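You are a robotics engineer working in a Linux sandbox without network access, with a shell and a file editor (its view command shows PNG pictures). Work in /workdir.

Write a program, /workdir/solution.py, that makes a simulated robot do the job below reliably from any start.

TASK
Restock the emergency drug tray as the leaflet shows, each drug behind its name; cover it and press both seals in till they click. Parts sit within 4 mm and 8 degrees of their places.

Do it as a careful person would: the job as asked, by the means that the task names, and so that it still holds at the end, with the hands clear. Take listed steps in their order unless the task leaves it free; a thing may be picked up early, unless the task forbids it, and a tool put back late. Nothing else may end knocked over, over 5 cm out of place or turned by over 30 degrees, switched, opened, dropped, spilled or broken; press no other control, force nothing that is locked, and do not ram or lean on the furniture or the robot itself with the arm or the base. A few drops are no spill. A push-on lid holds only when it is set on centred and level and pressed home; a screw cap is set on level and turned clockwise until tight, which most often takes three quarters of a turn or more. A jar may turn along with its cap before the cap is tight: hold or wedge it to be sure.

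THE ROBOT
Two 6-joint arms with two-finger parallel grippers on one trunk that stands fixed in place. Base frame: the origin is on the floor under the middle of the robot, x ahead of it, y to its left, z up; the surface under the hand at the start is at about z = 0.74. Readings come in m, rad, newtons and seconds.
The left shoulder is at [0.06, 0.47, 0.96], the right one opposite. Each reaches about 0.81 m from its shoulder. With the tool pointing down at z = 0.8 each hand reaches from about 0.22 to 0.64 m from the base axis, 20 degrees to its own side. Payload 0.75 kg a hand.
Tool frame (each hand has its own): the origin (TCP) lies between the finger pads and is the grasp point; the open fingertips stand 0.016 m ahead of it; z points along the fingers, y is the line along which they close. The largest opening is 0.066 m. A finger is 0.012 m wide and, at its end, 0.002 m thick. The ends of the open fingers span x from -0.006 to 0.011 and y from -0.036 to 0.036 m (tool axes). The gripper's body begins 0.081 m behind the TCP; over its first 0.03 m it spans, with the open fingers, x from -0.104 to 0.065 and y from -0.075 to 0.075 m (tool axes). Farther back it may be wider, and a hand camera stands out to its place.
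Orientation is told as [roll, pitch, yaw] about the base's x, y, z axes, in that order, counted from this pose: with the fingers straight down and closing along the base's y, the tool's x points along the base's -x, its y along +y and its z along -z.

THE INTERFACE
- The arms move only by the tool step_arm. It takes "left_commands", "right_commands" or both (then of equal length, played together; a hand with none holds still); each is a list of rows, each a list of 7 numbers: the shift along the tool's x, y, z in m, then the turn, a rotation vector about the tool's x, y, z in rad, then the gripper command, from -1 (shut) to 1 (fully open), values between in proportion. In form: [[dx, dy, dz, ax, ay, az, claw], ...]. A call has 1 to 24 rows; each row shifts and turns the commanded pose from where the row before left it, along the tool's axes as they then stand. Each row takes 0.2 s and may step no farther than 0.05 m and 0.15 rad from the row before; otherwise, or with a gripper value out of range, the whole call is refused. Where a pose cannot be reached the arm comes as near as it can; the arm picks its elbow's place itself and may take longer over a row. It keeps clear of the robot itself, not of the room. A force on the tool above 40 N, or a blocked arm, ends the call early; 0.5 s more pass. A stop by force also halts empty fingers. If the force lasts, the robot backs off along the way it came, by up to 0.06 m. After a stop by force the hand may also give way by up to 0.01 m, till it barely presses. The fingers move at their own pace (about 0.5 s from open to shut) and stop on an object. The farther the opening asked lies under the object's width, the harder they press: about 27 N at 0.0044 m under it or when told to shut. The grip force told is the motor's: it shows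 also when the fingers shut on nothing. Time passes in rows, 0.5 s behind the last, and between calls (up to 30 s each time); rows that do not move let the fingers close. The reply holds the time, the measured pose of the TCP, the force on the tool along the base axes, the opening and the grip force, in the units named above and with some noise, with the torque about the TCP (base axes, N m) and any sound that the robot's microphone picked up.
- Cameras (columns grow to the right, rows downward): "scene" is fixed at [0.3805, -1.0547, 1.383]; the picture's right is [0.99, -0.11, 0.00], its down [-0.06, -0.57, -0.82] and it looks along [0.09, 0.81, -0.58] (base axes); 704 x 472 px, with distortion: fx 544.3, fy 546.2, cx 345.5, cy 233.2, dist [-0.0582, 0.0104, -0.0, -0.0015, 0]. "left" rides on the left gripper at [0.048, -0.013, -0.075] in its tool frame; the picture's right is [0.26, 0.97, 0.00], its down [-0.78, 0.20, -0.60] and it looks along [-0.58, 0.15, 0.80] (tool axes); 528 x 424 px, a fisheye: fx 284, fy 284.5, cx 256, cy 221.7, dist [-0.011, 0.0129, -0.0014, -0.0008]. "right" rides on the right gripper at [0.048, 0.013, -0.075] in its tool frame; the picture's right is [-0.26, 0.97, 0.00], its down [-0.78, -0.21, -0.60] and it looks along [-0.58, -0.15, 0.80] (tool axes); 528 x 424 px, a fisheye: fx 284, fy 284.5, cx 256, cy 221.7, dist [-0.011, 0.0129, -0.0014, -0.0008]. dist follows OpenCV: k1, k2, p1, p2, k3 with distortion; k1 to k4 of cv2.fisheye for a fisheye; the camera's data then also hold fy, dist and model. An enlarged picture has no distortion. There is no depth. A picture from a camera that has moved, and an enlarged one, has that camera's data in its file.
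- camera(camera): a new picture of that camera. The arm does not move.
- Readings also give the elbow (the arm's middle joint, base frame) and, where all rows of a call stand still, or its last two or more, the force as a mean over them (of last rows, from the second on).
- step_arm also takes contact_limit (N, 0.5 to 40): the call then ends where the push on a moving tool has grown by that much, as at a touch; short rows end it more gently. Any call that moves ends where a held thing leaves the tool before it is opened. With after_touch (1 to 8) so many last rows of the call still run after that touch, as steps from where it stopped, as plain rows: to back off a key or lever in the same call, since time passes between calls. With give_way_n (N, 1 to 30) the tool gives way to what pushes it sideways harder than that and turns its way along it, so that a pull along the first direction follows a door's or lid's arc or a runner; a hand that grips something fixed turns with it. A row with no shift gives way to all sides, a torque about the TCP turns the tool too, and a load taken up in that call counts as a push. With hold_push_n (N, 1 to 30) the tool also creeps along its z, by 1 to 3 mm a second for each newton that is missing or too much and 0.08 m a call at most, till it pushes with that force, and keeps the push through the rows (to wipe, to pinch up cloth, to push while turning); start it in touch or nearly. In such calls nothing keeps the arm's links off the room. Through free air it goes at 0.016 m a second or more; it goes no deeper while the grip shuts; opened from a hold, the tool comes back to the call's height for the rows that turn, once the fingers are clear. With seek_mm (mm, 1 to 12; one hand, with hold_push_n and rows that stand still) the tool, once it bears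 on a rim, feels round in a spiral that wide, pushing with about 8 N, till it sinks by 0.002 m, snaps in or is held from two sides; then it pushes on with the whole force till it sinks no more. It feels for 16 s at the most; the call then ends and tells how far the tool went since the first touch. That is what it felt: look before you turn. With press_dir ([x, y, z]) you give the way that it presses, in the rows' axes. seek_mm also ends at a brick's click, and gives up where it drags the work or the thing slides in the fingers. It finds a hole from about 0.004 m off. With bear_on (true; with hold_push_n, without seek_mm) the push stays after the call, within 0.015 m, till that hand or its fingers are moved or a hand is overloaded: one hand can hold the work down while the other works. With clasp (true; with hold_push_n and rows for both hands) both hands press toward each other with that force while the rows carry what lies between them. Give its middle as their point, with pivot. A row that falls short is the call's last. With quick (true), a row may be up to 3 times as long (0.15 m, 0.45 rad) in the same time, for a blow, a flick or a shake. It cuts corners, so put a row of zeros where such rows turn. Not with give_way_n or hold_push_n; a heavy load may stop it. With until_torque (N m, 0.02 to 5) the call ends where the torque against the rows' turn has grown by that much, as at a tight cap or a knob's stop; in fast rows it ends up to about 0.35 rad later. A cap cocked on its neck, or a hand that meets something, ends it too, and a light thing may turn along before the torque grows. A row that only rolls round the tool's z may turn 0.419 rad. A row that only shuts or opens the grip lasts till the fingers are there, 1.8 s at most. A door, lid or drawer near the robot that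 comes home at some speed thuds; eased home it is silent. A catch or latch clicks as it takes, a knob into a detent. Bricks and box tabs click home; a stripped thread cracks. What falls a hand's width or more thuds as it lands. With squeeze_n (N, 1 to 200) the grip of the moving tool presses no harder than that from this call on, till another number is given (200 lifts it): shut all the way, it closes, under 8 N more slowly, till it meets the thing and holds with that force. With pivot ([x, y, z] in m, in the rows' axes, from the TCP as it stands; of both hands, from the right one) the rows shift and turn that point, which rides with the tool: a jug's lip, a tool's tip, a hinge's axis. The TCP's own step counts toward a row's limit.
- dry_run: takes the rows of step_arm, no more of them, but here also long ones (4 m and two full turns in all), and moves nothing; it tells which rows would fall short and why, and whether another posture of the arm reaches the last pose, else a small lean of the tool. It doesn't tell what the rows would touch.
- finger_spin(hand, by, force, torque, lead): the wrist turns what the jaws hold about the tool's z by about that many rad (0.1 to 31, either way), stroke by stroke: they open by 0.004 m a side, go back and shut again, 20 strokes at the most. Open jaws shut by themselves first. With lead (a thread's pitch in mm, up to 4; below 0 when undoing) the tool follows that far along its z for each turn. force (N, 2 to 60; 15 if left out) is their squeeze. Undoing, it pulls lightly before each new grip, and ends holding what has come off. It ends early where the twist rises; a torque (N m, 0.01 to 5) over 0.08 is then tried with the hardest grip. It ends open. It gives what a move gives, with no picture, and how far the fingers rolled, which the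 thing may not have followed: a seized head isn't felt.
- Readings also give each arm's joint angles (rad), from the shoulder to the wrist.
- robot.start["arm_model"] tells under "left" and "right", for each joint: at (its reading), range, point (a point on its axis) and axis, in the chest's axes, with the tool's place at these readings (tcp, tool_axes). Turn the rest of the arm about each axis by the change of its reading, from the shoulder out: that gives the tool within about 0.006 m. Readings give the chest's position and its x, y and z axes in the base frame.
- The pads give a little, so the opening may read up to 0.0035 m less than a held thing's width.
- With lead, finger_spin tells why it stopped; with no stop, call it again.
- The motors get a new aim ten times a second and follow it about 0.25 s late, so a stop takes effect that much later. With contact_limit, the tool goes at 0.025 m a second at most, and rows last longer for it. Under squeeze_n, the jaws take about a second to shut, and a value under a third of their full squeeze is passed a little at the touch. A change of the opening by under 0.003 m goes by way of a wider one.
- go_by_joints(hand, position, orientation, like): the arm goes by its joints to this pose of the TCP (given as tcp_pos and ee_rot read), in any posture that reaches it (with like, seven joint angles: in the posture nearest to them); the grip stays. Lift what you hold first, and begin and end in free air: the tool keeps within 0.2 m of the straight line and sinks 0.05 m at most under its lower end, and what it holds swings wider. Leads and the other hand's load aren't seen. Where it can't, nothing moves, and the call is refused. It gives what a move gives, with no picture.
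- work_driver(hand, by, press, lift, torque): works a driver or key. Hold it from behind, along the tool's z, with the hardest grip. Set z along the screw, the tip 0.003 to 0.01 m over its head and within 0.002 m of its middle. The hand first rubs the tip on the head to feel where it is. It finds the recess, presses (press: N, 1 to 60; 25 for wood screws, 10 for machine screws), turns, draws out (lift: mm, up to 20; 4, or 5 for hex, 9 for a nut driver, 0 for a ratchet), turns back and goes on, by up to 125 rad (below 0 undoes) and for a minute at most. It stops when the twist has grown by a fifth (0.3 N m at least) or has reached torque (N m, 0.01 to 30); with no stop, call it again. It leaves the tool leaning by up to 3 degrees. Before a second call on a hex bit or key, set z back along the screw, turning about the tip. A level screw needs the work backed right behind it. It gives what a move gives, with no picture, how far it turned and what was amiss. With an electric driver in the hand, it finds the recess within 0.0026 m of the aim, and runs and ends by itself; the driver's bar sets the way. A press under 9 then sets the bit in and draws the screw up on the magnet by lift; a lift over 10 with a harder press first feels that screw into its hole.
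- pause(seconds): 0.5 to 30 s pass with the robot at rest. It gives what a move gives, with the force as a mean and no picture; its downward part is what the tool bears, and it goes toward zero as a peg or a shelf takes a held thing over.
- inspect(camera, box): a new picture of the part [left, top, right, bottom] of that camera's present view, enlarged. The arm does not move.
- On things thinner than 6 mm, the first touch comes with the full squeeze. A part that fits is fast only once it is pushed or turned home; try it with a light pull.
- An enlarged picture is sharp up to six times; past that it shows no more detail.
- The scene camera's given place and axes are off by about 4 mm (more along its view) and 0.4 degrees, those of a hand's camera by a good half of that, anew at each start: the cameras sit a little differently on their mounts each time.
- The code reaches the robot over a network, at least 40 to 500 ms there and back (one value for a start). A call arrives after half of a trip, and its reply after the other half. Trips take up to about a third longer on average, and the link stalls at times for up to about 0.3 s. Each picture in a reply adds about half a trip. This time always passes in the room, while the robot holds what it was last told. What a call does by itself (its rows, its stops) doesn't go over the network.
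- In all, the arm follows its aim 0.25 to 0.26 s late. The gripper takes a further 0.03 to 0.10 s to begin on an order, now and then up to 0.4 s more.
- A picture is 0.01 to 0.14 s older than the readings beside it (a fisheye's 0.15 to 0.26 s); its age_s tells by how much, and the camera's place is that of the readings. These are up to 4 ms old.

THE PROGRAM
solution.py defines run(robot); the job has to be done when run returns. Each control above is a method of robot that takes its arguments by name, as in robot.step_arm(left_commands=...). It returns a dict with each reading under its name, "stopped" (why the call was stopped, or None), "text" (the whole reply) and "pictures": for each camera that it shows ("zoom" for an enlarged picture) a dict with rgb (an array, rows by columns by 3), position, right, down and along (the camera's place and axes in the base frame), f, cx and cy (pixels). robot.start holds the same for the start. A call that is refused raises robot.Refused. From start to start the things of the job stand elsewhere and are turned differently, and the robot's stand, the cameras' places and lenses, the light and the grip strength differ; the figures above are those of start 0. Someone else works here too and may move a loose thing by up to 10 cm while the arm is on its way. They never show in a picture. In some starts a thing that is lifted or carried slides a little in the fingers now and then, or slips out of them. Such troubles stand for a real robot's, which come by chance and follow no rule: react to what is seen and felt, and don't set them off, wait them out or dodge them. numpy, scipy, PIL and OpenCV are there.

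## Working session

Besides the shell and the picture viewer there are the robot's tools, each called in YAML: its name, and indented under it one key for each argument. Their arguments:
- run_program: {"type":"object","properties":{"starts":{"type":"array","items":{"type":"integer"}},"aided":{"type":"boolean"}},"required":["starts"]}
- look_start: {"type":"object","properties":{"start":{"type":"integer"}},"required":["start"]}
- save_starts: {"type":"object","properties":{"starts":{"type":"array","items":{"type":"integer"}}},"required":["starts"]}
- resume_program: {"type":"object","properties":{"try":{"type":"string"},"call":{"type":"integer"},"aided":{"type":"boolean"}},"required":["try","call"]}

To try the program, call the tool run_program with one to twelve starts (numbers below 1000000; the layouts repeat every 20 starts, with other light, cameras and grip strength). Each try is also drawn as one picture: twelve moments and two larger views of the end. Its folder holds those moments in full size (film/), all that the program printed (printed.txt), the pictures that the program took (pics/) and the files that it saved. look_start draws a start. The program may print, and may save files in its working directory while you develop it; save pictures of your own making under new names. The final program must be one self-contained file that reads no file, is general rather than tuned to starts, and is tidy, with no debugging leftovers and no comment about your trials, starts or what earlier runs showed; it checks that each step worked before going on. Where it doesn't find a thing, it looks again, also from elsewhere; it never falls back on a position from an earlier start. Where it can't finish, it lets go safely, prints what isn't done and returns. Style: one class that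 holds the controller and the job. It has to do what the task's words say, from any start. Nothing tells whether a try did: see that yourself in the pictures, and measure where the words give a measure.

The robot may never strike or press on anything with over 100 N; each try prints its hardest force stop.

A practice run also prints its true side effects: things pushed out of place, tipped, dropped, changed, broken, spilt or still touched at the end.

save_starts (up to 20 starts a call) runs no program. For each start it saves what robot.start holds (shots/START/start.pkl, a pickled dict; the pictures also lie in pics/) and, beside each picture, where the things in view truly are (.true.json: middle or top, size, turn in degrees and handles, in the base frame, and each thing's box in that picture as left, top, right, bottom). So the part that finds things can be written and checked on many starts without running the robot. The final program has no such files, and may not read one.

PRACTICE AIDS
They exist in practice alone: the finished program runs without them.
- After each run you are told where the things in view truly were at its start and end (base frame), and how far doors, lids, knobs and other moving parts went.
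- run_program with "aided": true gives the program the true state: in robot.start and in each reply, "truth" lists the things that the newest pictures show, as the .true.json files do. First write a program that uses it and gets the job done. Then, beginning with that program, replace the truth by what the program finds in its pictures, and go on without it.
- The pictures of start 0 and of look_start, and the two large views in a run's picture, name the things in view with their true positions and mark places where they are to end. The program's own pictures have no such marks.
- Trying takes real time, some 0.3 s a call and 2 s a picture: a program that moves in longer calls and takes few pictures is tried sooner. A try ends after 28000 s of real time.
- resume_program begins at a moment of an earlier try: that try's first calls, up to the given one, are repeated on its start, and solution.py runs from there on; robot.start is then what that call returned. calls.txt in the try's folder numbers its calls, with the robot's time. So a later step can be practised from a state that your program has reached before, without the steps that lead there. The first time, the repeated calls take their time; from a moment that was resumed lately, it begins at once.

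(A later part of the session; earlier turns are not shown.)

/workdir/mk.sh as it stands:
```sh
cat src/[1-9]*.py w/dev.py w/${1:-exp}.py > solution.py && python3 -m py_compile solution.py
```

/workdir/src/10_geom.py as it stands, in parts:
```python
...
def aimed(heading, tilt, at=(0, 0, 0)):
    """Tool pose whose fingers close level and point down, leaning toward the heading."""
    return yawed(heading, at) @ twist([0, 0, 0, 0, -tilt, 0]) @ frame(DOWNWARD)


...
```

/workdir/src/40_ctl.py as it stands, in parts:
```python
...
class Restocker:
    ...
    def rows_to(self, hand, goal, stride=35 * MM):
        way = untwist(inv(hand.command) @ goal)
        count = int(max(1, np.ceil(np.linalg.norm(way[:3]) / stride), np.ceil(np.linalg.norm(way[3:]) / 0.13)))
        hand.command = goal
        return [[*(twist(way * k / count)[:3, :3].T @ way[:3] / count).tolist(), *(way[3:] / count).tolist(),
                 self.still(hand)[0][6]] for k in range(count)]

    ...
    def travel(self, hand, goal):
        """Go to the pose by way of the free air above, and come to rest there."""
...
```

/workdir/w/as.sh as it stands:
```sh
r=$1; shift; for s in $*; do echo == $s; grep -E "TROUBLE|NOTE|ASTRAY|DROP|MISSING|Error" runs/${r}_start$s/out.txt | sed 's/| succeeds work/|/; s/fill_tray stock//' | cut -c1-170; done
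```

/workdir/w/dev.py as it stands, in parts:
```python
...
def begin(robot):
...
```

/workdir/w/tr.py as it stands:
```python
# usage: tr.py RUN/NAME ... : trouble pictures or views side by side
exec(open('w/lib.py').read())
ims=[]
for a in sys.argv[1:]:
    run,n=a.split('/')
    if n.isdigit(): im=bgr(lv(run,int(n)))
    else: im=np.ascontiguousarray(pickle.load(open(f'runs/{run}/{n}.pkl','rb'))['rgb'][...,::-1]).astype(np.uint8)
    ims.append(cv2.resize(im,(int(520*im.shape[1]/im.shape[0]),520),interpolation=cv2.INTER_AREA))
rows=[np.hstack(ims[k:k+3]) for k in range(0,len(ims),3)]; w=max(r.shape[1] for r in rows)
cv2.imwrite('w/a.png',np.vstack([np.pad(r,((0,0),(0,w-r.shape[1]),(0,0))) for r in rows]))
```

run_program:
  starts: [0,1,2,3,6,7,29,32]
  aided: true

```text
start 0: the program ran to its end; ended at 980 s after 588 calls; force stops 0; side effects: none; picture: runs/028_start0/film.png
truly, at the start (base frame, m): emergency drug tray middle [0.503, -0.254, 0.757], turned -98.0 degrees; adrenaline vial middle [0.383, -0.026, 0.772], turned -115.0 degrees; adrenaline vial middle [0.328, 0.028, 0.772], turned -78.0 degrees; adrenaline vial middle [0.438, 0.082, 0.772], turned -91.0 degrees; atropine vial middle [0.383, 0.136, 0.772], turned -104.0 degrees; atropine vial middle [0.438, -0.026, 0.772], turned -67.0 degrees; atropine vial middle [0.328, 0.136, 0.772], turned -80.0 degrees; naloxone vial middle [0.383, 0.082, 0.772], turned -93.0 degrees; naloxone vial middle [0.438, 0.028, 0.772], turned -106.0 degrees; amiodarone vial middle [0.328, -0.026, 0.772], turned -69.0 degrees; amiodarone vial middle [0.438, 0.136, 0.772], turned -82.0 degrees; lidocaine vial middle [0.328, 0.082, 0.772], turned -95.0 degrees; lidocaine vial middle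 [0.383, 0.028, 0.772], turned -108.0 degrees; glucose vial middle [0.503, 0.127, 0.782], turned -98.0 degrees; calcium carton middle [0.573, 0.125, 0.779], turned -85.0 degrees; glucose vial middle [0.503, 0.052, 0.782], turned -78.0 degrees
truly, at the end (base frame, m): emergency drug tray middle [0.503, -0.254, 0.757], turned -98.0 degrees; adrenaline vial middle [0.456, -0.183, 0.78], turned -102.0 degrees; adrenaline vial middle [0.461, -0.141, 0.78], turned -86.0 degrees; adrenaline vial middle [0.45, -0.225, 0.78], turned 31.0 degrees; atropine vial middle [0.433, -0.35, 0.78], turned -116.0 degrees; atropine vial middle [0.446, -0.266, 0.78], turned -64.0 degrees; atropine vial middle [0.44, -0.308, 0.78], turned -78.0 degrees; naloxone vial middle [0.507, -0.191, 0.78], turned -128.0 degrees; naloxone vial middle [0.514, -0.148, 0.78], turned -124.0 degrees; amiodarone vial middle [0.502, -0.231, 0.78], turned -76.0 degrees; amiodarone vial middle [0.496, -0.274, 0.78], turned -81.0 degrees; lidocaine vial middle [0.491, -0.315, 0.78], turned -102.0 degrees; lidocaine vial middle [0.486, -0.356, 0.78], turned -95.0 degrees; glucose vial middle [0.563, -0.228, 0.79], turned -105.0 degrees; calcium carton middle [0.555, -0.294, 0.787], turned -98.0 degrees; glucose vial middle [0.573, -0.164, 0.79], turned -95.0 degrees
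Trouble: the adrenaline slipped out of the fingers
Trouble: the seal slipped out of the fingers
Trouble: the right hand cannot reach [ 0.57 -0.02  0.89]
Trouble: the right hand cannot reach [ 0.57 -0.02  0.89]
Trouble: the right hand cannot reach [ 0.57 -0.02  0.89]
Trouble: the right hand cannot reach [ 0.57 -0.02  0.89]
Not done: 1 x press in a seal.

start 1: the program ran to its end; ended at 993 s after 585 calls; force stops 0; side effects: none; picture: runs/028_start1/film.png
truly, at the start (base frame, m): emergency drug tray middle [0.475, -0.274, 0.757], turned -87.0 degrees; adrenaline vial middle [0.383, -0.026, 0.772], turned -115.0 degrees; adrenaline vial middle [0.328, 0.028, 0.772], turned -78.0 degrees; adrenaline vial middle [0.438, 0.082, 0.772], turned -91.0 degrees; atropine vial middle [0.383, 0.136, 0.772], turned -104.0 degrees; atropine vial middle [0.438, -0.026, 0.772], turned -67.0 degrees; atropine vial middle [0.328, 0.136, 0.772], turned -80.0 degrees; naloxone vial middle [0.383, 0.082, 0.772], turned -93.0 degrees; naloxone vial middle [0.438, 0.028, 0.772], turned -106.0 degrees; amiodarone vial middle [0.328, -0.026, 0.772], turned -69.0 degrees; amiodarone vial middle [0.438, 0.136, 0.772], turned -82.0 degrees; lidocaine vial middle [0.328, 0.082, 0.772], turned -95.0 degrees; lidocaine vial middle [0.383, 0.028, 0.772], turned -108.0 degrees; glucose vial middle [0.503, 0.127, 0.782], turned -98.0 degrees; calcium carton middle [0.573, 0.125, 0.779], turned -85.0 degrees; glucose vial middle [0.503, 0.052, 0.782], turned -78.0 degrees
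truly, at the end (base frame, m): emergency drug tray middle [0.475, -0.274, 0.757], turned -87.0 degrees; adrenaline vial middle [0.414, -0.172, 0.78], turned -112.0 degrees; adrenaline vial middle [0.415, -0.214, 0.78], turned -64.0 degrees; adrenaline vial middle [0.418, -0.256, 0.78], turned -77.0 degrees; atropine vial middle [0.422, -0.339, 0.78], turned -101.0 degrees; atropine vial middle [0.42, -0.298, 0.78], turned -52.0 degrees; atropine vial middle [0.426, -0.381, 0.78], turned 86.0 degrees; naloxone vial middle [0.465, -0.169, 0.78], turned -110.0 degrees; naloxone vial middle [0.468, -0.211, 0.78], turned -102.0 degrees; amiodarone vial middle [0.47, -0.253, 0.78], turned -66.0 degrees; amiodarone vial middle [0.472, -0.296, 0.78], turned -69.0 degrees; lidocaine vial middle [0.475, -0.337, 0.78], turned -91.0 degrees; lidocaine vial middle [0.478, -0.379, 0.78], turned -94.0 degrees; glucose vial middle [0.529, -0.237, 0.79], turned -94.0 degrees; calcium carton middle [0.533, -0.304, 0.787], turned -87.0 degrees; glucose vial middle [0.526, -0.174, 0.79], turned -75.0 degrees
Trouble: the atropine slipped out of the fingers
Trouble: the cover slipped out of the fingers
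The tray is stocked, covered and sealed.

start 2: the program ran to its end; ended at 1570 s after 704 calls; force stops 0; side effects: none; picture: runs/028_start2/film.png
truly, at the start (base frame, m): emergency drug tray middle [0.499, -0.261, 0.757], turned -90.0 degrees; adrenaline vial middle [0.383, -0.026, 0.772], turned -115.0 degrees; adrenaline vial middle [0.328, 0.028, 0.772], turned -78.0 degrees; adrenaline vial middle [0.438, 0.082, 0.772], turned -91.0 degrees; atropine vial middle [0.383, 0.136, 0.772], turned -104.0 degrees; atropine vial middle [0.438, -0.026, 0.772], turned -67.0 degrees; atropine vial middle [0.328, 0.136, 0.772], turned -80.0 degrees; naloxone vial middle [0.383, 0.082, 0.772], turned -93.0 degrees; naloxone vial middle [0.438, 0.028, 0.772], turned -106.0 degrees; amiodarone vial middle [0.328, -0.026, 0.772], turned -69.0 degrees; amiodarone vial middle [0.438, 0.136, 0.772], turned -82.0 degrees; lidocaine vial middle [0.328, 0.082, 0.772], turned -95.0 degrees; lidocaine vial middle [0.383, 0.028, 0.772], turned -108.0 degrees; glucose vial middle [0.503, 0.127, 0.782], turned -98.0 degrees; calcium carton middle [0.573, 0.125, 0.779], turned -85.0 degrees; glucose vial middle [0.503, 0.052, 0.782], turned -78.0 degrees
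truly, at the end (base frame, m): emergency drug tray middle [0.499, -0.261, 0.757], turned -90.0 degrees; adrenaline vial middle [0.443, -0.156, 0.78], turned -114.0 degrees; adrenaline vial middle [0.443, -0.198, 0.78], turned -68.0 degrees; adrenaline vial middle [0.444, -0.241, 0.78], turned -71.0 degrees; atropine vial middle [0.442, -0.365, 0.78], turned -103.0 degrees; atropine vial middle [0.442, -0.283, 0.78], turned -54.0 degrees; atropine vial middle [0.442, -0.324, 0.78], turned -69.0 degrees; naloxone vial middle [0.495, -0.199, 0.78], turned -94.0 degrees; naloxone vial middle [0.495, -0.157, 0.78], turned -126.0 degrees; amiodarone vial middle [0.496, -0.24, 0.78], turned -69.0 degrees; amiodarone vial middle [0.494, -0.282, 0.78], turned -72.0 degrees; lidocaine vial middle [0.26, 0.061, 0.752], turned -56.0 degrees; lidocaine vial middle [0.496, -0.324, 0.78], turned -81.0 degrees; glucose vial middle [0.555, -0.227, 0.79], turned -97.0 degrees; calcium carton middle [0.555, -0.295, 0.787], turned -90.0 degrees; glucose vial middle [0.556, -0.164, 0.79], turned -77.0 degrees
Trouble: the lidocaine slipped out of the fingers
Trouble: the lidocaine is no longer where it was
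Trouble: no lidocaine is to be seen
Trouble: something is in the right hand's way
Trouble: something is in the right hand's way
Trouble: the lidocaine slipped out of the fingers
Trouble: something is in the right hand's way
Trouble: something is in the right hand's way
Trouble: something is in the right hand's way
Not done: 1 x stock lidocaine, 1 x cover the tray, 2 x press in a seal.

start 3: the program ran to its end; ended at 1107 s after 620 calls; force stops 0; side effects: none; picture: runs/028_start3/film.png
truly, at the start (base frame, m): emergency drug tray middle [0.459, -0.256, 0.757], turned -94.0 degrees; adrenaline vial middle [0.383, -0.026, 0.772], turned -115.0 degrees; adrenaline vial middle [0.328, 0.028, 0.772], turned -78.0 degrees; adrenaline vial middle [0.438, 0.082, 0.772], turned -91.0 degrees; atropine vial middle [0.383, 0.136, 0.772], turned -104.0 degrees; atropine vial middle [0.438, -0.026, 0.772], turned -67.0 degrees; atropine vial middle [0.328, 0.136, 0.772], turned -80.0 degrees; naloxone vial middle [0.383, 0.082, 0.772], turned -93.0 degrees; naloxone vial middle [0.438, 0.028, 0.772], turned -106.0 degrees; amiodarone vial middle [0.328, -0.026, 0.772], turned -69.0 degrees; amiodarone vial middle [0.438, 0.136, 0.772], turned -82.0 degrees; lidocaine vial middle [0.328, 0.082, 0.772], turned -95.0 degrees; lidocaine vial middle [0.383, 0.028, 0.772], turned -108.0 degrees; glucose vial middle [0.503, 0.127, 0.782], turned -98.0 degrees; calcium carton middle [0.573, 0.125, 0.779], turned -85.0 degrees; glucose vial middle [0.503, 0.052, 0.782], turned -78.0 degrees
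truly, at the end (base frame, m): emergency drug tray middle [0.459, -0.256, 0.757], turned -94.0 degrees; adrenaline vial middle [0.407, -0.188, 0.78], turned -100.0 degrees; adrenaline vial middle [0.41, -0.146, 0.78], turned -81.0 degrees; adrenaline vial middle [0.405, -0.23, 0.78], turned -52.0 degrees; atropine vial middle [0.396, -0.356, 0.78], turned -93.0 degrees; atropine vial middle [0.401, -0.272, 0.78], turned -50.0 degrees; atropine vial middle [0.399, -0.314, 0.78], turned -75.0 degrees; naloxone vial middle [0.462, -0.15, 0.78], turned -109.0 degrees; naloxone vial middle [0.459, -0.192, 0.78], turned -108.0 degrees; amiodarone vial middle [0.456, -0.234, 0.78], turned -73.0 degrees; amiodarone vial middle [0.454, -0.276, 0.78], turned -67.0 degrees; lidocaine vial middle [0.45, -0.317, 0.78], turned -97.0 degrees; lidocaine vial middle [0.448, -0.359, 0.78], turned -101.0 degrees; glucose vial middle [0.518, -0.226, 0.79], turned -101.0 degrees; calcium carton middle [0.513, -0.292, 0.787], turned -94.0 degrees; glucose vial middle [0.521, -0.162, 0.79], turned -82.0 degrees
Trouble: the adrenaline slipped out of the fingers
Trouble: the cover slipped out of the fingers
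The tray is stocked, covered and sealed.

start 6: the program ran to its end; ended at 1266 s after 676 calls; force stops 0; side effects: none; picture: runs/028_start6/film.png
truly, at the start (base frame, m): emergency drug tray middle [0.46, -0.252, 0.757], turned -90.0 degrees; adrenaline vial middle [0.383, -0.026, 0.772], turned -115.0 degrees; adrenaline vial middle [0.328, 0.028, 0.772], turned -78.0 degrees; adrenaline vial middle [0.438, 0.082, 0.772], turned -91.0 degrees; atropine vial middle [0.383, 0.136, 0.772], turned -104.0 degrees; atropine vial middle [0.438, -0.026, 0.772], turned -67.0 degrees; atropine vial middle [0.328, 0.136, 0.772], turned -80.0 degrees; naloxone vial middle [0.383, 0.082, 0.772], turned -93.0 degrees; naloxone vial middle [0.438, 0.028, 0.772], turned -106.0 degrees; amiodarone vial middle [0.328, -0.026, 0.772], turned -69.0 degrees; amiodarone vial middle [0.438, 0.136, 0.772], turned -82.0 degrees; lidocaine vial middle [0.328, 0.082, 0.772], turned -95.0 degrees; lidocaine vial middle [0.383, 0.028, 0.772], turned -108.0 degrees; glucose vial middle [0.503, 0.127, 0.782], turned -98.0 degrees; calcium carton middle [0.573, 0.125, 0.779], turned -85.0 degrees; glucose vial middle [0.503, 0.052, 0.782], turned -78.0 degrees
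truly, at the end (base frame, m): emergency drug tray middle [0.46, -0.252, 0.757], turned -90.0 degrees; adrenaline vial middle [0.404, -0.188, 0.78], turned -95.0 degrees; adrenaline vial middle [0.404, -0.146, 0.78], turned -78.0 degrees; adrenaline vial middle [0.404, -0.231, 0.78], turned -72.0 degrees; atropine vial middle [0.404, -0.314, 0.78], turned -94.0 degrees; atropine vial middle [0.404, -0.272, 0.78], turned -57.0 degrees; atropine vial middle [0.404, -0.356, 0.78], turned -145.0 degrees; naloxone vial middle [0.456, -0.146, 0.78], turned -103.0 degrees; naloxone vial middle [0.455, -0.188, 0.78], turned -106.0 degrees; amiodarone vial middle [0.456, -0.23, 0.78], turned -70.0 degrees; amiodarone vial middle [0.456, -0.272, 0.78], turned -73.0 degrees; lidocaine vial middle [0.456, -0.315, 0.78], turned -95.0 degrees; lidocaine vial middle [0.456, -0.356, 0.78], turned -98.0 degrees; glucose vial middle [0.517, -0.217, 0.79], turned -87.0 degrees; calcium carton middle [0.517, -0.285, 0.787], turned -90.0 degrees; glucose vial middle [0.517, -0.154, 0.79], turned -79.0 degrees
Trouble: the atropine slipped out of the fingers
Trouble: the seal slipped out of the fingers
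Trouble: no hand can take the seal to its place
Trouble: no hand can take the seal to its place
Trouble: no hand can take the seal to its place
Trouble: no hand can take the seal to its place
Not done: 1 x press in a seal.

start 7: the program ran to its end; ended at 1186 s after 616 calls; force stops 0; side effects: none; picture: runs/028_start7/film.png
truly, at the start (base frame, m): emergency drug tray middle [0.464, -0.252, 0.757], turned -88.0 degrees; adrenaline vial middle [0.383, -0.026, 0.772], turned -115.0 degrees; adrenaline vial middle [0.328, 0.028, 0.772], turned -78.0 degrees; adrenaline vial middle [0.438, 0.082, 0.772], turned -91.0 degrees; atropine vial middle [0.383, 0.136, 0.772], turned -104.0 degrees; atropine vial middle [0.438, -0.026, 0.772], turned -67.0 degrees; atropine vial middle [0.328, 0.136, 0.772], turned -80.0 degrees; naloxone vial middle [0.383, 0.082, 0.772], turned -93.0 degrees; naloxone vial middle [0.438, 0.028, 0.772], turned -106.0 degrees; amiodarone vial middle [0.328, -0.026, 0.772], turned -69.0 degrees; amiodarone vial middle [0.438, 0.136, 0.772], turned -82.0 degrees; lidocaine vial middle [0.328, 0.082, 0.772], turned -95.0 degrees; lidocaine vial middle [0.383, 0.028, 0.772], turned -108.0 degrees; glucose vial middle [0.503, 0.127, 0.782], turned -98.0 degrees; calcium carton middle [0.573, 0.125, 0.779], turned -85.0 degrees; glucose vial middle [0.503, 0.052, 0.782], turned -78.0 degrees
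truly, at the end (base frame, m): emergency drug tray middle [0.464, -0.252, 0.757], turned -88.0 degrees; adrenaline vial middle [0.405, -0.15, 0.78], turned -113.0 degrees; adrenaline vial middle [0.406, -0.192, 0.78], turned -66.0 degrees; adrenaline vial middle [0.407, -0.234, 0.78], turned -69.0 degrees; atropine vial middle [0.411, -0.359, 0.78], turned -101.0 degrees; atropine vial middle [0.409, -0.276, 0.78], turned -54.0 degrees; atropine vial middle [0.411, -0.317, 0.78], turned -78.0 degrees; naloxone vial middle [0.458, -0.19, 0.78], turned -91.0 degrees; naloxone vial middle [0.457, -0.147, 0.78], turned -104.0 degrees; amiodarone vial middle [0.459, -0.232, 0.78], turned -67.0 degrees; amiodarone vial middle [0.461, -0.274, 0.78], turned -60.0 degrees; lidocaine vial middle [0.463, -0.358, 0.78], turned 10.0 degrees; lidocaine vial middle [0.463, -0.316, 0.78], turned -96.0 degrees; glucose vial middle [0.52, -0.217, 0.79], turned -95.0 degrees; calcium carton middle [0.522, -0.284, 0.787], turned -89.0 degrees; glucose vial middle [0.518, -0.153, 0.79], turned -66.0 degrees
Trouble: the lidocaine slipped out of the fingers
Trouble: the cover slipped out of the fingers
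The tray is stocked, covered and sealed.

start 29: the program ran to its end; ended at 1028 s after 588 calls; force stops 0; side effects: none; picture: runs/028_start29/film.png
truly, at the start (base frame, m): emergency drug tray middle [0.453, -0.245, 0.757], turned -92.0 degrees; adrenaline vial middle [0.383, -0.026, 0.772], turned -115.0 degrees; adrenaline vial middle [0.328, 0.028, 0.772], turned -78.0 degrees; adrenaline vial middle [0.438, 0.082, 0.772], turned -91.0 degrees; atropine vial middle [0.383, 0.136, 0.772], turned -104.0 degrees; atropine vial middle [0.438, -0.026, 0.772], turned -67.0 degrees; atropine vial middle [0.328, 0.136, 0.772], turned -80.0 degrees; naloxone vial middle [0.383, 0.082, 0.772], turned -93.0 degrees; naloxone vial middle [0.438, 0.028, 0.772], turned -106.0 degrees; amiodarone vial middle [0.328, -0.026, 0.772], turned -69.0 degrees; amiodarone vial middle [0.438, 0.136, 0.772], turned -82.0 degrees; lidocaine vial middle [0.328, 0.082, 0.772], turned -95.0 degrees; lidocaine vial middle [0.383, 0.028, 0.772], turned -108.0 degrees; glucose vial middle [0.503, 0.127, 0.782], turned -98.0 degrees; calcium carton middle [0.573, 0.125, 0.779], turned -85.0 degrees; glucose vial middle [0.503, 0.052, 0.782], turned -78.0 degrees
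truly, at the end (base frame, m): emergency drug tray middle [0.453, -0.245, 0.757], turned -92.0 degrees; adrenaline vial middle [0.401, -0.138, 0.78], turned -118.0 degrees; adrenaline vial middle [0.398, -0.18, 0.78], turned -68.0 degrees; adrenaline vial middle [0.396, -0.222, 0.78], turned -63.0 degrees; atropine vial middle [0.393, -0.348, 0.78], turned -96.0 degrees; atropine vial middle [0.396, -0.263, 0.78], turned -59.0 degrees; atropine vial middle [0.394, -0.305, 0.78], turned -72.0 degrees; naloxone vial middle [0.45, -0.181, 0.78], turned -96.0 degrees; naloxone vial middle [0.452, -0.14, 0.78], turned -109.0 degrees; amiodarone vial middle [0.449, -0.223, 0.78], turned -61.0 degrees; amiodarone vial middle [0.448, -0.265, 0.78], turned -76.0 degrees; lidocaine vial middle [0.446, -0.307, 0.78], turned -97.0 degrees; lidocaine vial middle [0.445, -0.349, 0.78], turned 142.0 degrees; glucose vial middle [0.51, -0.213, 0.79], turned -99.0 degrees; calcium carton middle [0.509, -0.28, 0.787], turned -92.0 degrees; glucose vial middle [0.512, -0.15, 0.79], turned -82.0 degrees
Trouble: the lidocaine slipped out of the fingers
Trouble: the seal slipped out of the fingers
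Trouble: no hand can take the seal to its place
Trouble: no hand can take the seal to its place
Trouble: no hand can take the seal to its place
Not done: 1 x press in a seal.

start 32: the program ran to its end; ended at 1356 s after 755 calls; force stops 0; side effects: none; picture: runs/028_start32/film.png
truly, at the start (base frame, m): emergency drug tray middle [0.472, -0.243, 0.757], turned -90.0 degrees; adrenaline vial middle [0.385, -0.035, 0.772], turned -114.0 degrees; adrenaline vial middle [0.33, 0.018, 0.772], turned -77.0 degrees; adrenaline vial middle [0.439, 0.074, 0.772], turned -90.0 degrees; atropine vial middle [0.383, 0.127, 0.772], turned -103.0 degrees; atropine vial middle [0.44, -0.034, 0.772], turned -66.0 degrees; atropine vial middle [0.328, 0.126, 0.772], turned -79.0 degrees; naloxone vial middle [0.384, 0.073, 0.772], turned -92.0 degrees; naloxone vial middle [0.44, 0.02, 0.772], turned -105.0 degrees; amiodarone vial middle [0.33, -0.036, 0.772], turned -68.0 degrees; amiodarone vial middle [0.438, 0.128, 0.772], turned -81.0 degrees; lidocaine vial middle [0.329, 0.072, 0.772], turned -94.0 degrees; lidocaine vial middle [0.385, 0.019, 0.772], turned -107.0 degrees; glucose vial middle [0.503, 0.119, 0.782], turned -97.0 degrees; calcium carton middle [0.573, 0.118, 0.779], turned -84.0 degrees; glucose vial middle [0.504, 0.044, 0.782], turned -77.0 degrees
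truly, at the end (base frame, m): emergency drug tray middle [0.472, -0.243, 0.757], turned -90.0 degrees; adrenaline vial middle [0.415, -0.139, 0.78], turned -113.0 degrees; adrenaline vial middle [0.416, -0.181, 0.78], turned -65.0 degrees; adrenaline vial middle [0.416, -0.224, 0.78], turned -59.0 degrees; atropine vial middle [0.416, -0.349, 0.78], turned -89.0 degrees; atropine vial middle [0.416, -0.265, 0.78], turned -44.0 degrees; atropine vial middle [0.416, -0.307, 0.78], turned -64.0 degrees; naloxone vial middle [0.467, -0.18, 0.78], turned -93.0 degrees; naloxone vial middle [0.467, -0.138, 0.78], turned -105.0 degrees; amiodarone vial middle [0.468, -0.265, 0.78], turned 148.0 degrees; amiodarone vial middle [0.468, -0.222, 0.78], turned -73.0 degrees; lidocaine vial middle [0.468, -0.307, 0.78], turned -93.0 degrees; lidocaine vial middle [0.469, -0.348, 0.78], turned -86.0 degrees; glucose vial middle [0.529, -0.209, 0.79], turned -97.0 degrees; calcium carton middle [0.53, -0.277, 0.787], turned -90.0 degrees; glucose vial middle [0.529, -0.146, 0.79], turned -77.0 degrees
Trouble: the amiodarone slipped out of the fingers
Trouble: something is in the right hand's way
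Trouble: something is in the right hand's way
Trouble: the seal slipped out of the fingers
Trouble: the seal is no longer where it was
Trouble: no seal is to be seen
Trouble: the seal is no longer where it was
Trouble: no seal is to be seen
Trouble: the seal is no longer where it was
Trouble: no seal is to be seen
Not done: 1 x press in a seal.
```

```bash
cd /workdir && for s in 0 6 29 32; do echo == $s; awk '/DROP seal/{c++} c>=1' runs/028_start$s/out.txt | grep -E "TROUBLE|NOTE|ASTRAY|DROP|MISSING|survey|seize" | sed 's/| succeeds work/|/' | head -12 | cut -c1-170; done; ls runs/028_start{0,6,29,32}/tr*
```

```text
== 0
[579 t975 v103] DROP seal right 32.3 6.8 25 0.1
[583 t979 v103] TROUBLE the seal slipped out of the fingers | put_seal fetch grip play
[584 t979 v103] TROUBLE the right hand cannot reach [ 0.57 -0.02  0.89] | survey view_from travel park rise go angles_for
[585 t979 v103] TROUBLE the right hand cannot reach [ 0.57 -0.02  0.89] | survey view_from travel park rise go angles_for
[586 t979 v103] TROUBLE the right hand cannot reach [ 0.57 -0.02  0.89] | survey view_from travel park rise go angles_for
[587 t979 v103] TROUBLE the right hand cannot reach [ 0.57 -0.02  0.89] | succeeds park rise go angles_for
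== 6
[512 t951 v95] DROP seal left 31.8 7.6 52 0.12
[516 t956 v95] TROUBLE the seal slipped out of the fingers | put_seal fetch grip play
[546 t1005 v108]   ASTRAY look seal True [596.8  64.9 753.2] lean 90 head -137 worth 78 [ 1.  -0.3 -1.3] [ 0.7 -1.7 -0. ]
[546 t1005 v108] survey seal[574, -28, 767] seal[605, 72, 753]
[546 t1005 v108] ASTRAY seal [596.8  64.9 753.2] lean 90 head -137 worth 78
[553 t1018 v109] seize left seal [570.1 -27.2 770.3] tilt 0.74 head -0.69 gap 14.7 moved [ 0.2 -0.4  0.3]
[575 t1059 v112] NOTE None ['heard: snap']
[581 t1070 v114] TROUBLE no hand can take the seal to its place | put_seal fetch
[610 t1127 v127]   ASTRAY look seal True [596.   66.3 753.2] lean 90 head -136 worth 77 [-1.3  1.6  3.2] [-0.7  1.  -0. ]
[610 t1127 v127] survey seal[604, 74, 753]
[610 t1127 v127] ASTRAY seal [596.   66.3 753.2] lean 90 head -136 worth 77
[612 t1132 v128] TROUBLE no hand can take the seal to its place | put_seal fetch
== 29
[571 t1008 v99] DROP seal right 30.0 7.9 278 0.12
[575 t1013 v99] TROUBLE the seal slipped out of the fingers | put_seal fetch grip play
[580 t1020 v100] survey seal[602, -90, 767]
[580 t1020 v100] TROUBLE no hand can take the seal to its place | put_seal fetch
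[583 t1023 v101] survey seal[602, -90, 767]
[583 t1023 v101] TROUBLE no hand can take the seal to its place | put_seal fetch
[586 t1025 v102] survey seal[601, -90, 767]
[586 t1025 v102] TROUBLE no hand can take the seal to its place | put_seal fetch
== 32
[658 t1205 v134] DROP seal right 58.3 3.9 296 0.04
[662 t1209 v134] TROUBLE the seal slipped out of the fingers | put_seal fetch grip play
[692 t1257 v147] TROUBLE the seal is no longer where it was | succeeds look_again
[693 t1257 v147] survey 
[693 t1257 v147] MISSING ['seal']
[693 t1257 v147] TROUBLE no seal is to be seen | put_seal fetch
[722 t1304 v160] TROUBLE the seal is no longer where it was | succeeds look_again
[723 t1304 v160] survey 
[723 t1304 v160] MISSING ['seal']
[723 t1304 v160] TROUBLE no seal is to be seen | put_seal fetch
[752 t1351 v173] TROUBLE the seal is no longer where it was | succeeds look_again
[753 t1351 v173] survey 
runs/028_start0/tr352.pkl
runs/028_start0/tr583.pkl
runs/028_start0/tr584.pkl
runs/028_start0/tr585.pkl
runs/028_start0/tr586.pkl
runs/028_start0/tr587.pkl
runs/028_start29/tr302.pkl
runs/028_start29/tr575.pkl
runs/028_start29/tr580.pkl
runs/028_start29/tr583.pkl
runs/028_start29/tr586.pkl
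runs/028_start32/tr212.pkl
runs/028_start32/tr291.pkl
runs/028_start32/tr335.pkl
runs/028_start32/tr662.pkl
runs/028_start32/tr692.pkl
runs/028_start32/tr693.pkl
runs/028_start32/tr722.pkl
runs/028_start32/tr723.pkl
runs/028_start32/tr752.pkl
runs/028_start32/tr753.pkl
runs/028_start6/tr383.pkl
runs/028_start6/tr516.pkl
runs/028_start6/tr581.pkl
runs/028_start6/tr612.pkl
runs/028_start6/tr643.pkl
runs/028_start6/tr674.pkl
```

```bash
cd /workdir && sh w/as.sh 028 2 | cut -c1-150 | head -40; sh w/as.sh 028 32 | cut -c1-150 | head -16
```

```text
== 2
[260 t500 v45] DROP lidocaine right 54.9 1.8 308 0.2
[264 t505 v45] TROUBLE the lidocaine slipped out of the fingers |  fetch grip play
[295 t577 v59] TROUBLE the lidocaine is no longer where it was | succeeds look_again
[296 t577 v59] MISSING ['lidocaine']
[317 t618 v62] TROUBLE no lidocaine is to be seen |  fetch
[349 t697 v76]   ASTRAY look lidocaine True [256.8  66.6 752. ] lean 85 head -165 worth 49 [0.7 3.2 0. ] [ 4.7 -1.5 -0.2]
[349 t697 v76] ASTRAY lidocaine [256.8  66.6 752. ] lean 85 head -165 worth 49
[354 t715 v78]   ASTRAY look lidocaine True [255.9  66.8 753.1] lean 86 head -162 worth 35 [-1.2 -1.6  0.9] [-2.6  0.5  0.1]
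[355 t724 v78] NOTE None ["right hand out of reach, approached as far as the arm can: row 5 (row 5: the arm would meet the robot's body; short by 0.00
[356 t726 v78] NOTE None ["right hand out of reach, approached as far as the arm can: row 3 (row 3: the arm would meet the robot's body; short by 0.00
[357 t727 v78] NOTE None ["right hand out of reach, approached as far as the arm can: row 1 (row 1: the arm would meet the robot's body; short by 0.01
[358 t728 v78] NOTE None ["right hand out of reach, approached as far as the arm can: row 1 (row 1: the arm would meet the robot's body; short by 0.01
[359 t729 v78] NOTE None ["right hand out of reach, approached as far as the arm can: row 1 (row 1: the arm would meet the robot's body; short by 0.01
[359 t729 v78] TROUBLE something is in the right hand's way |  fetch move_on pick reach_down home_in
[393 t807 v92]   ASTRAY look lidocaine True [256.6  66.5 752. ] lean 86 head -165 worth 43 [0.6 2.7 0.3] [ 3.7 -1.4 -0.1]
[393 t807 v92] ASTRAY lidocaine [256.6  66.5 752. ] lean 86 head -165 worth 43
[398 t826 v94]   ASTRAY look lidocaine True [256.2  67.2 752.8] lean 86 head -162 worth 27 [-1.1 -1.8  0.3] [-2.4  0.6  0.1]
[400 t837 v94] NOTE None ["right hand out of reach, approached as far as the arm can: row 3 (row 3: the arm would meet the robot's body; short by 0.00
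[401 t838 v94] NOTE None ["right hand out of reach, approached as far as the arm can: row 1 (row 1: the arm would meet the robot's body; short by 0.01
[402 t839 v94] NOTE None ["right hand out of reach, approached as far as the arm can: row 1 (row 1: the arm would meet the robot's body; short by 0.01
[403 t840 v94] NOTE None ["right hand out of reach, approached as far as the arm can: row 1 (row 1: the arm would meet the robot's body; short by 0.01
[403 t840 v94] TROUBLE something is in the right hand's way |  fetch move_on pick reach_down home_in
[437 t922 v108]   ASTRAY look lidocaine True [256.5  66.9 752. ] lean 85 head -165 worth 45 [0.7 3.  0.1] [ 4.7 -1.6 -0.2]
[437 t922 v108] ASTRAY lidocaine [256.5  66.9 752. ] lean 85 head -165 worth 45
[567 t1179 v128]   ASTRAY look lidocaine True [257.3  65.6 752. ] lean 87 head -162 worth 36 [-0.9  0.  -0.4] [-3.   1.9  0.2]
[571 t1194 v128] NOTE None ["left hand out of reach, approached as far as the arm can: row 4 (row 4: the arm would meet the robot's body; short by 0.0
[572 t1195 v128] seize ASTRAY left lidocaine [281.9  73.8 750.7] tilt 0.68 head 0.71 gap 20.1 moved [ 0.8 -0.5  1.5]
[573 t1197 v128] NOTE stopped in row 3 (left hand): the held thing left the tool; the commanded pose is now the measured one ['stopped in row 3 (left 
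[573 t1197 v128] TROUBLE the lidocaine slipped out of the fingers |  fetch move_on pick go play
[607 t1285 v142]   ASTRAY look lidocaine True [259.4  64.2 752. ] lean 88 head -147 worth 36 [-0.6  2.2  0.7] [ 3.2  1.5 -0.1]
[607 t1285 v142] ASTRAY lidocaine [259.4  64.2 752. ] lean 88 head -147 worth 36
[612 t1303 v144]   ASTRAY look lidocaine True [260.6  65.9 752. ] lean 92 head -146 worth 14 [-1.9 -1.4 -1.8] [-1.4  4.1  0. ]
[613 t1317 v144] NOTE None ["right hand out of reach, approached as far as the arm can: row 3 (row 3: the arm would meet the robot's body; short by 0.
[614 t1318 v144] NOTE None ["right hand out of reach, approached as far as the arm can: row 1 (row 1: the arm would meet the robot's body; short by 0.
[615 t1319 v144] NOTE None ["right hand out of reach, approached as far as the arm can: row 1 (row 1: the arm would meet the robot's body; short by 0.
[615 t1319 v144] TROUBLE something is in the right hand's way |  fetch move_on pick reach_down home_in
[649 t1405 v158]   ASTRAY look lidocaine True [259.6  64.4 752. ] lean 88 head -147 worth 30 [-0.8  2.   0.4] [ 3.2  1.7 -0.2]
[649 t1405 v158] ASTRAY lidocaine [259.6  64.4 752. ] lean 88 head -147 worth 30
[654 t1424 v160]   ASTRAY look lidocaine True [258.4  64.4 753.4] lean 87 head -146 worth 21 [-0.9 -1.3  1. ] [-1.5 -1.1  0. ]
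== 32
[208 t366 v37] DROP amiodarone right 26.7 0.4 239 0.06
[212 t370 v37] TROUBLE the amiodarone slipped out of the fingers |  fetch grip play
[244 t433 v51]   ASTRAY look amiodarone True [308.3  -1.3 755.1] lean 88 head 154 worth 43 [-1.6 -1.5  0.5] [-0.5  0.9  0. ]
[244 t433 v51] ASTRAY amiodarone [308.3  -1.3 755.1] lean 88 head 154 worth 43
[286 t516 v58]   ASTRAY look amiodarone True [307.7  -1.4 759. ] lean 87 head 153 worth 89 [-3.6  0.7  0.6] [ 0.6 -0.7 -0. ]
[288 t520 v58] NOTE None ["right hand out of reach, approached as far as the arm can: row 3 (row 3: the arm would meet the robot's body; short by 0.00
[289 t522 v58] NOTE None ["right hand out of reach, approached as far as the arm can: row 3 (row 3: the arm would meet the robot's body; short by 0.00
[291 t525 v58] NOTE None ["right hand out of reach, approached as far as the arm can: row 3 (row 3: the arm would meet the robot's body; short by 0.00
[291 t525 v58] TROUBLE something is in the right hand's way |  fetch move_on pick reach_down home_in
[324 t593 v72]   ASTRAY look amiodarone True [308.1  -1.1 754.8] lean 88 head 154 worth 46 [ 2.   0.8 -0.3] [ 0.6 -1.2  0. ]
[324 t593 v72] ASTRAY amiodarone [308.1  -1.1 754.8] lean 88 head 154 worth 46
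[330 t615 v74]   ASTRAY look amiodarone True [307.6  -1.5 759.1] lean 87 head 153 worth 89 [-4.1  0.9  0.5] [ 0.6 -0.4 -0. ]
[332 t619 v74] NOTE None ["right hand out of reach, approached as far as the arm can: row 1 (row 1: the arm would meet the robot's body; short by 0.00
[333 t620 v74] NOTE None ["right hand out of reach, approached as far as the arm can: row 1 (row 1: the arm would meet the robot's body; short by 0.01
[334 t621 v74] NOTE None ["right hand out of reach, approached as far as the arm can: row 1 (row 1: the arm would meet the robot's body; short by 0.01
```

```bash
cd /workdir && python3 w/tr.py 028_start29/100 028_start29/tr586 028_start32/tr753 028_start32/147 028_start0/tr587 028_start6/108; grep -rn "dry_run" w/*.py | head -3 | cut -c1-200; grep -rh -A3 "dry_run" runs/00*/calls.txt | head -5 | cut -c1-300; grep -rh -i "would fall short\|all rows\|reachable" runs/00*/printed.txt | sort | uniq -c | sort -rn | head -4 | cut -c1-400
```

```text
46 35.3 s dry_run
```

View /workdir/w/a.png

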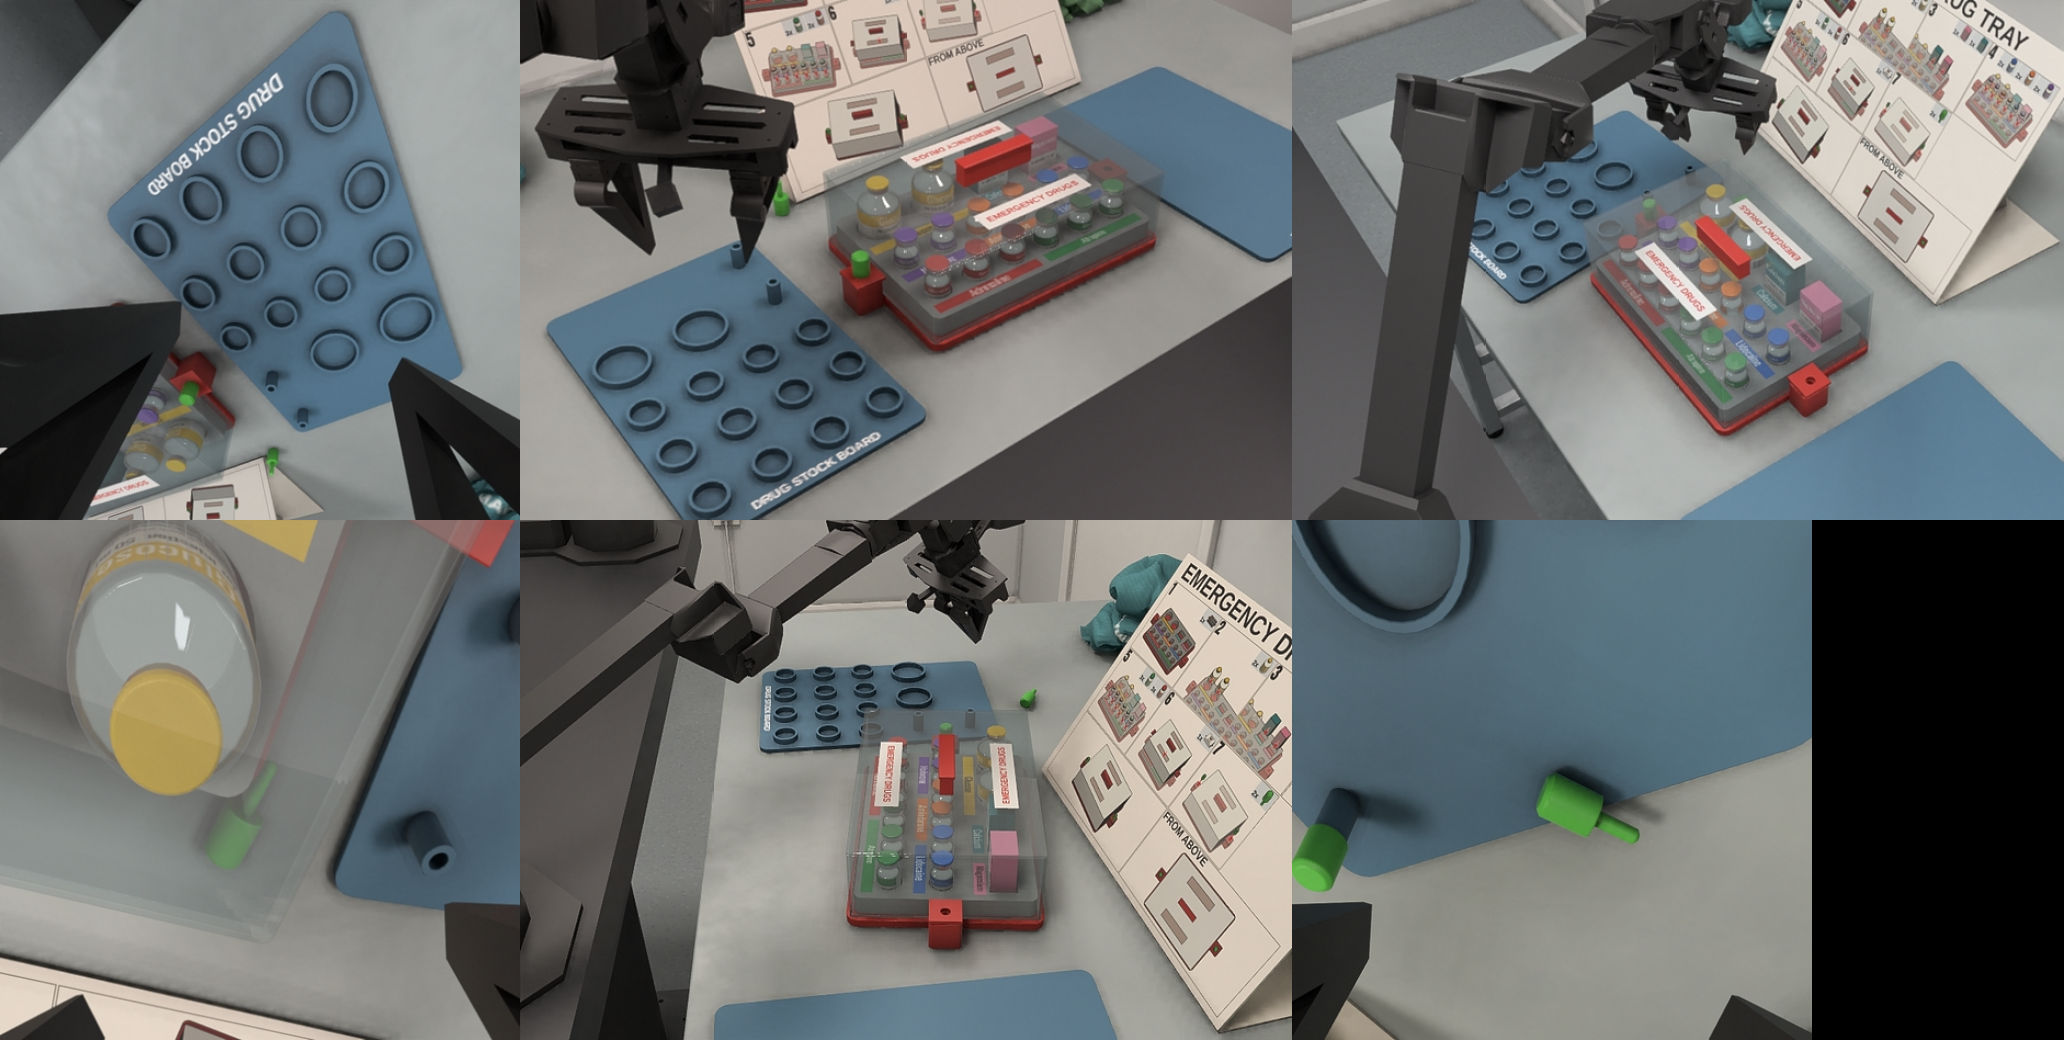

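```bash
cd /workdir && grep -l dry_run runs/*/calls.txt; cat > w/exp6.py <<'E'
def run(robot):
    d = begin(robot); h = d.right
    d.travel(h, aimed(-.13, .62, [.241, -.075, .88]))
    for goal in (aimed(-.13, .62, [.241, -.075, .77]), aimed(-.13, .3, [.33, -.075, .80])):
        c = h.command; rows = d.rows_to(h, goal); h.command = c
        r = robot.dry_run(right_commands=rows); print({k: v for k, v in r.items() if k != 'pictures'})
E
sh mk.sh exp6
```

```text
runs/003_start0/calls.txt
```

run_program:
  starts: [0]
  aided: true

```text
start 0: the program ran to its end; ended at 4 s after 4 calls; force stops 0; side effects: none; picture: runs/029_start0/film.png
truly, at the start (base frame, m): emergency drug tray middle [0.503, -0.254, 0.757], turned -98.0 degrees; adrenaline vial middle [0.383, -0.026, 0.772], turned -115.0 degrees; adrenaline vial middle [0.328, 0.028, 0.772], turned -78.0 degrees; adrenaline vial middle [0.438, 0.082, 0.772], turned -91.0 degrees; atropine vial middle [0.383, 0.136, 0.772], turned -104.0 degrees; atropine vial middle [0.438, -0.026, 0.772], turned -67.0 degrees; atropine vial middle [0.328, 0.136, 0.772], turned -80.0 degrees; naloxone vial middle [0.383, 0.082, 0.772], turned -93.0 degrees; naloxone vial middle [0.438, 0.028, 0.772], turned -106.0 degrees; amiodarone vial middle [0.328, -0.026, 0.772], turned -69.0 degrees; amiodarone vial middle [0.438, 0.136, 0.772], turned -82.0 degrees; lidocaine vial middle [0.328, 0.082, 0.772], turned -95.0 degrees; lidocaine vial middle [0.383, 0.028, 0.772], turned -108.0 degrees; glucose vial middle [0.503, 0.127, 0.782], turned -98.0 degrees; calcium carton middle [0.573, 0.125, 0.779], turned -85.0 degrees; glucose vial middle [0.503, 0.052, 0.782], turned -78.0 degrees
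truly, at the end (base frame, m): emergency drug tray middle [0.503, -0.254, 0.757], turned -98.0 degrees; adrenaline vial middle [0.383, -0.026, 0.772], turned -115.0 degrees; adrenaline vial middle [0.328, 0.028, 0.772], turned -78.0 degrees; adrenaline vial middle [0.438, 0.082, 0.772], turned -91.0 degrees; atropine vial middle [0.383, 0.136, 0.772], turned -104.0 degrees; atropine vial middle [0.438, -0.026, 0.772], turned -67.0 degrees; atropine vial middle [0.328, 0.136, 0.772], turned -80.0 degrees; naloxone vial middle [0.383, 0.082, 0.772], turned -93.0 degrees; naloxone vial middle [0.438, 0.028, 0.772], turned -106.0 degrees; amiodarone vial middle [0.328, -0.026, 0.772], turned -69.0 degrees; amiodarone vial middle [0.438, 0.136, 0.772], turned -82.0 degrees; lidocaine vial middle [0.328, 0.082, 0.772], turned -95.0 degrees; lidocaine vial middle [0.383, 0.028, 0.772], turned -108.0 degrees; glucose vial middle [0.503, 0.127, 0.782], turned -98.0 degrees; calcium carton middle [0.573, 0.125, 0.779], turned -85.0 degrees; glucose vial middle [0.503, 0.052, 0.782], turned -78.0 degrees
78.0, 'tilt': 0, 'foot_top_z': [0.746, 0.819]}]}
{'stopped': None, 'text': 'every row is in reach', 'every row is in reach': '', 'truth': [{'name': 'emergency drug tray', 'centre': [0.503, -0.254, 0.757], 'size': [0.332, 0.196, 0.034], 'yaw': -98.0, 'tilt': 0, 'foot_top_z': [0.74, 0.774]}, {'name': 'adrenaline vial', 'centre': [0.383, -0.026, 0.772], 'size': [0.024, 0.024, 0.052], 'yaw': -115.0, 'tilt': 0, 'foot_top_z': [0.746, 0.798]}, {'name': 'adrenaline vial', 'centre': [0.328, 0.028, 0.772], 'size': [0.024, 0.024, 0.052], 'yaw': -78.0, 'tilt': 0, 'foot_top_z': [0.746, 0.798]}, {'name': 'adrenaline vial', 'centre': [0.438, 0.082, 0.772], 'size': [0.024, 0.024, 0.052], 'yaw':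 -91.0, 'tilt': 0, 'foot_top_z': [0.746, 0.798]}, {'name': 'atropine vial', 'centre': [0.383, 0.136, 0.772], 'size': [0.024, 0.024, 0.052], 'yaw': -104.0, 'tilt': 0, 'foot_top_z': [0.746, 0.798]}, {'name': 'atropine vial', 'centre': [0.438, -0.026, 0.772], 'size': [0.024, 0.024, 0.052], 'yaw': -67.0, 'tilt': 0, 'foot_top_z': [0.746, 0.798]}, {'name': 'atropine vial', 'centre': [0.328, 0.136, 0.772], 'size': [0.024, 0.024, 0.052], 'yaw': -80.0, 'tilt': 0, 'foot_top_z': [0.746, 0.798]}, {'name': 'naloxone vial', 'centre': [0.383, 0.082, 0.772], 'size': [0.024, 0.024, 0.052], 'yaw': -93.0, 'tilt': 0, 'foot_top_z': [0.746, 0.798]}, {'name': 'naloxone vial', 'centre': [0.438, 0.028, 0.772], 'size': [0.024, 0.024, 0.052], 'yaw': -106.0, 'tilt': 0, 'foot_top_z': [0.746, 0.798]}, {'name': 'amiodarone vial', 'centre': [0.328, -0.026, 0.772], 'size': [0.024, 0.024, 0.052], 'yaw': -69.0, 'tilt': 0, 'foot_top_z': [0.746, 0.798]}, {'name': 'amiodarone vial', 'centre': [0.438, 0.136, 0.772], 'size': [0.024, 0.024, 0.052], 'yaw': -82.0, 'tilt': 0, 'foot_top_z': [0.746, 0.798]}, {'name': 'lidocaine vial', 'centre': [0.328, 0.082, 0.772], 'size': [0.024, 0.024, 0.052], 'yaw': -95.0, 'tilt': 0, 'foot_top_z': [0.746, 0.798]}, {'name': 'lidocaine vial', 'centre': [0.383, 0.028, 0.772], 'size': [0.024, 0.024, 0.052], 'yaw': -108.0, 'tilt': 0, 'foot_top_z': [0.746, 0.798]}, {'name': 'glucose vial', 'centre': [0.503, 0.127, 0.782], 'size': [0.042, 0.042, 0.073], 'yaw': -98.0, 'tilt': 0, 'foot_top_z': [0.746, 0.819]}, {'name': 'calcium carton', 'centre': [0.573, 0.125, 0.779], 'size': [0.038, 0.026, 0.066], 'yaw': -85.0, 'tilt': 0, 'foot_top_z': [0.746, 0.812]}, {'name': 'glucose vial', 'centre': [0.503, 0.052, 0.782], 'size': [0.042, 0.042, 0.073], 'yaw': -78.0, 'tilt': 0, 'foot_top_z': [0.746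, 0.819]}]}
```

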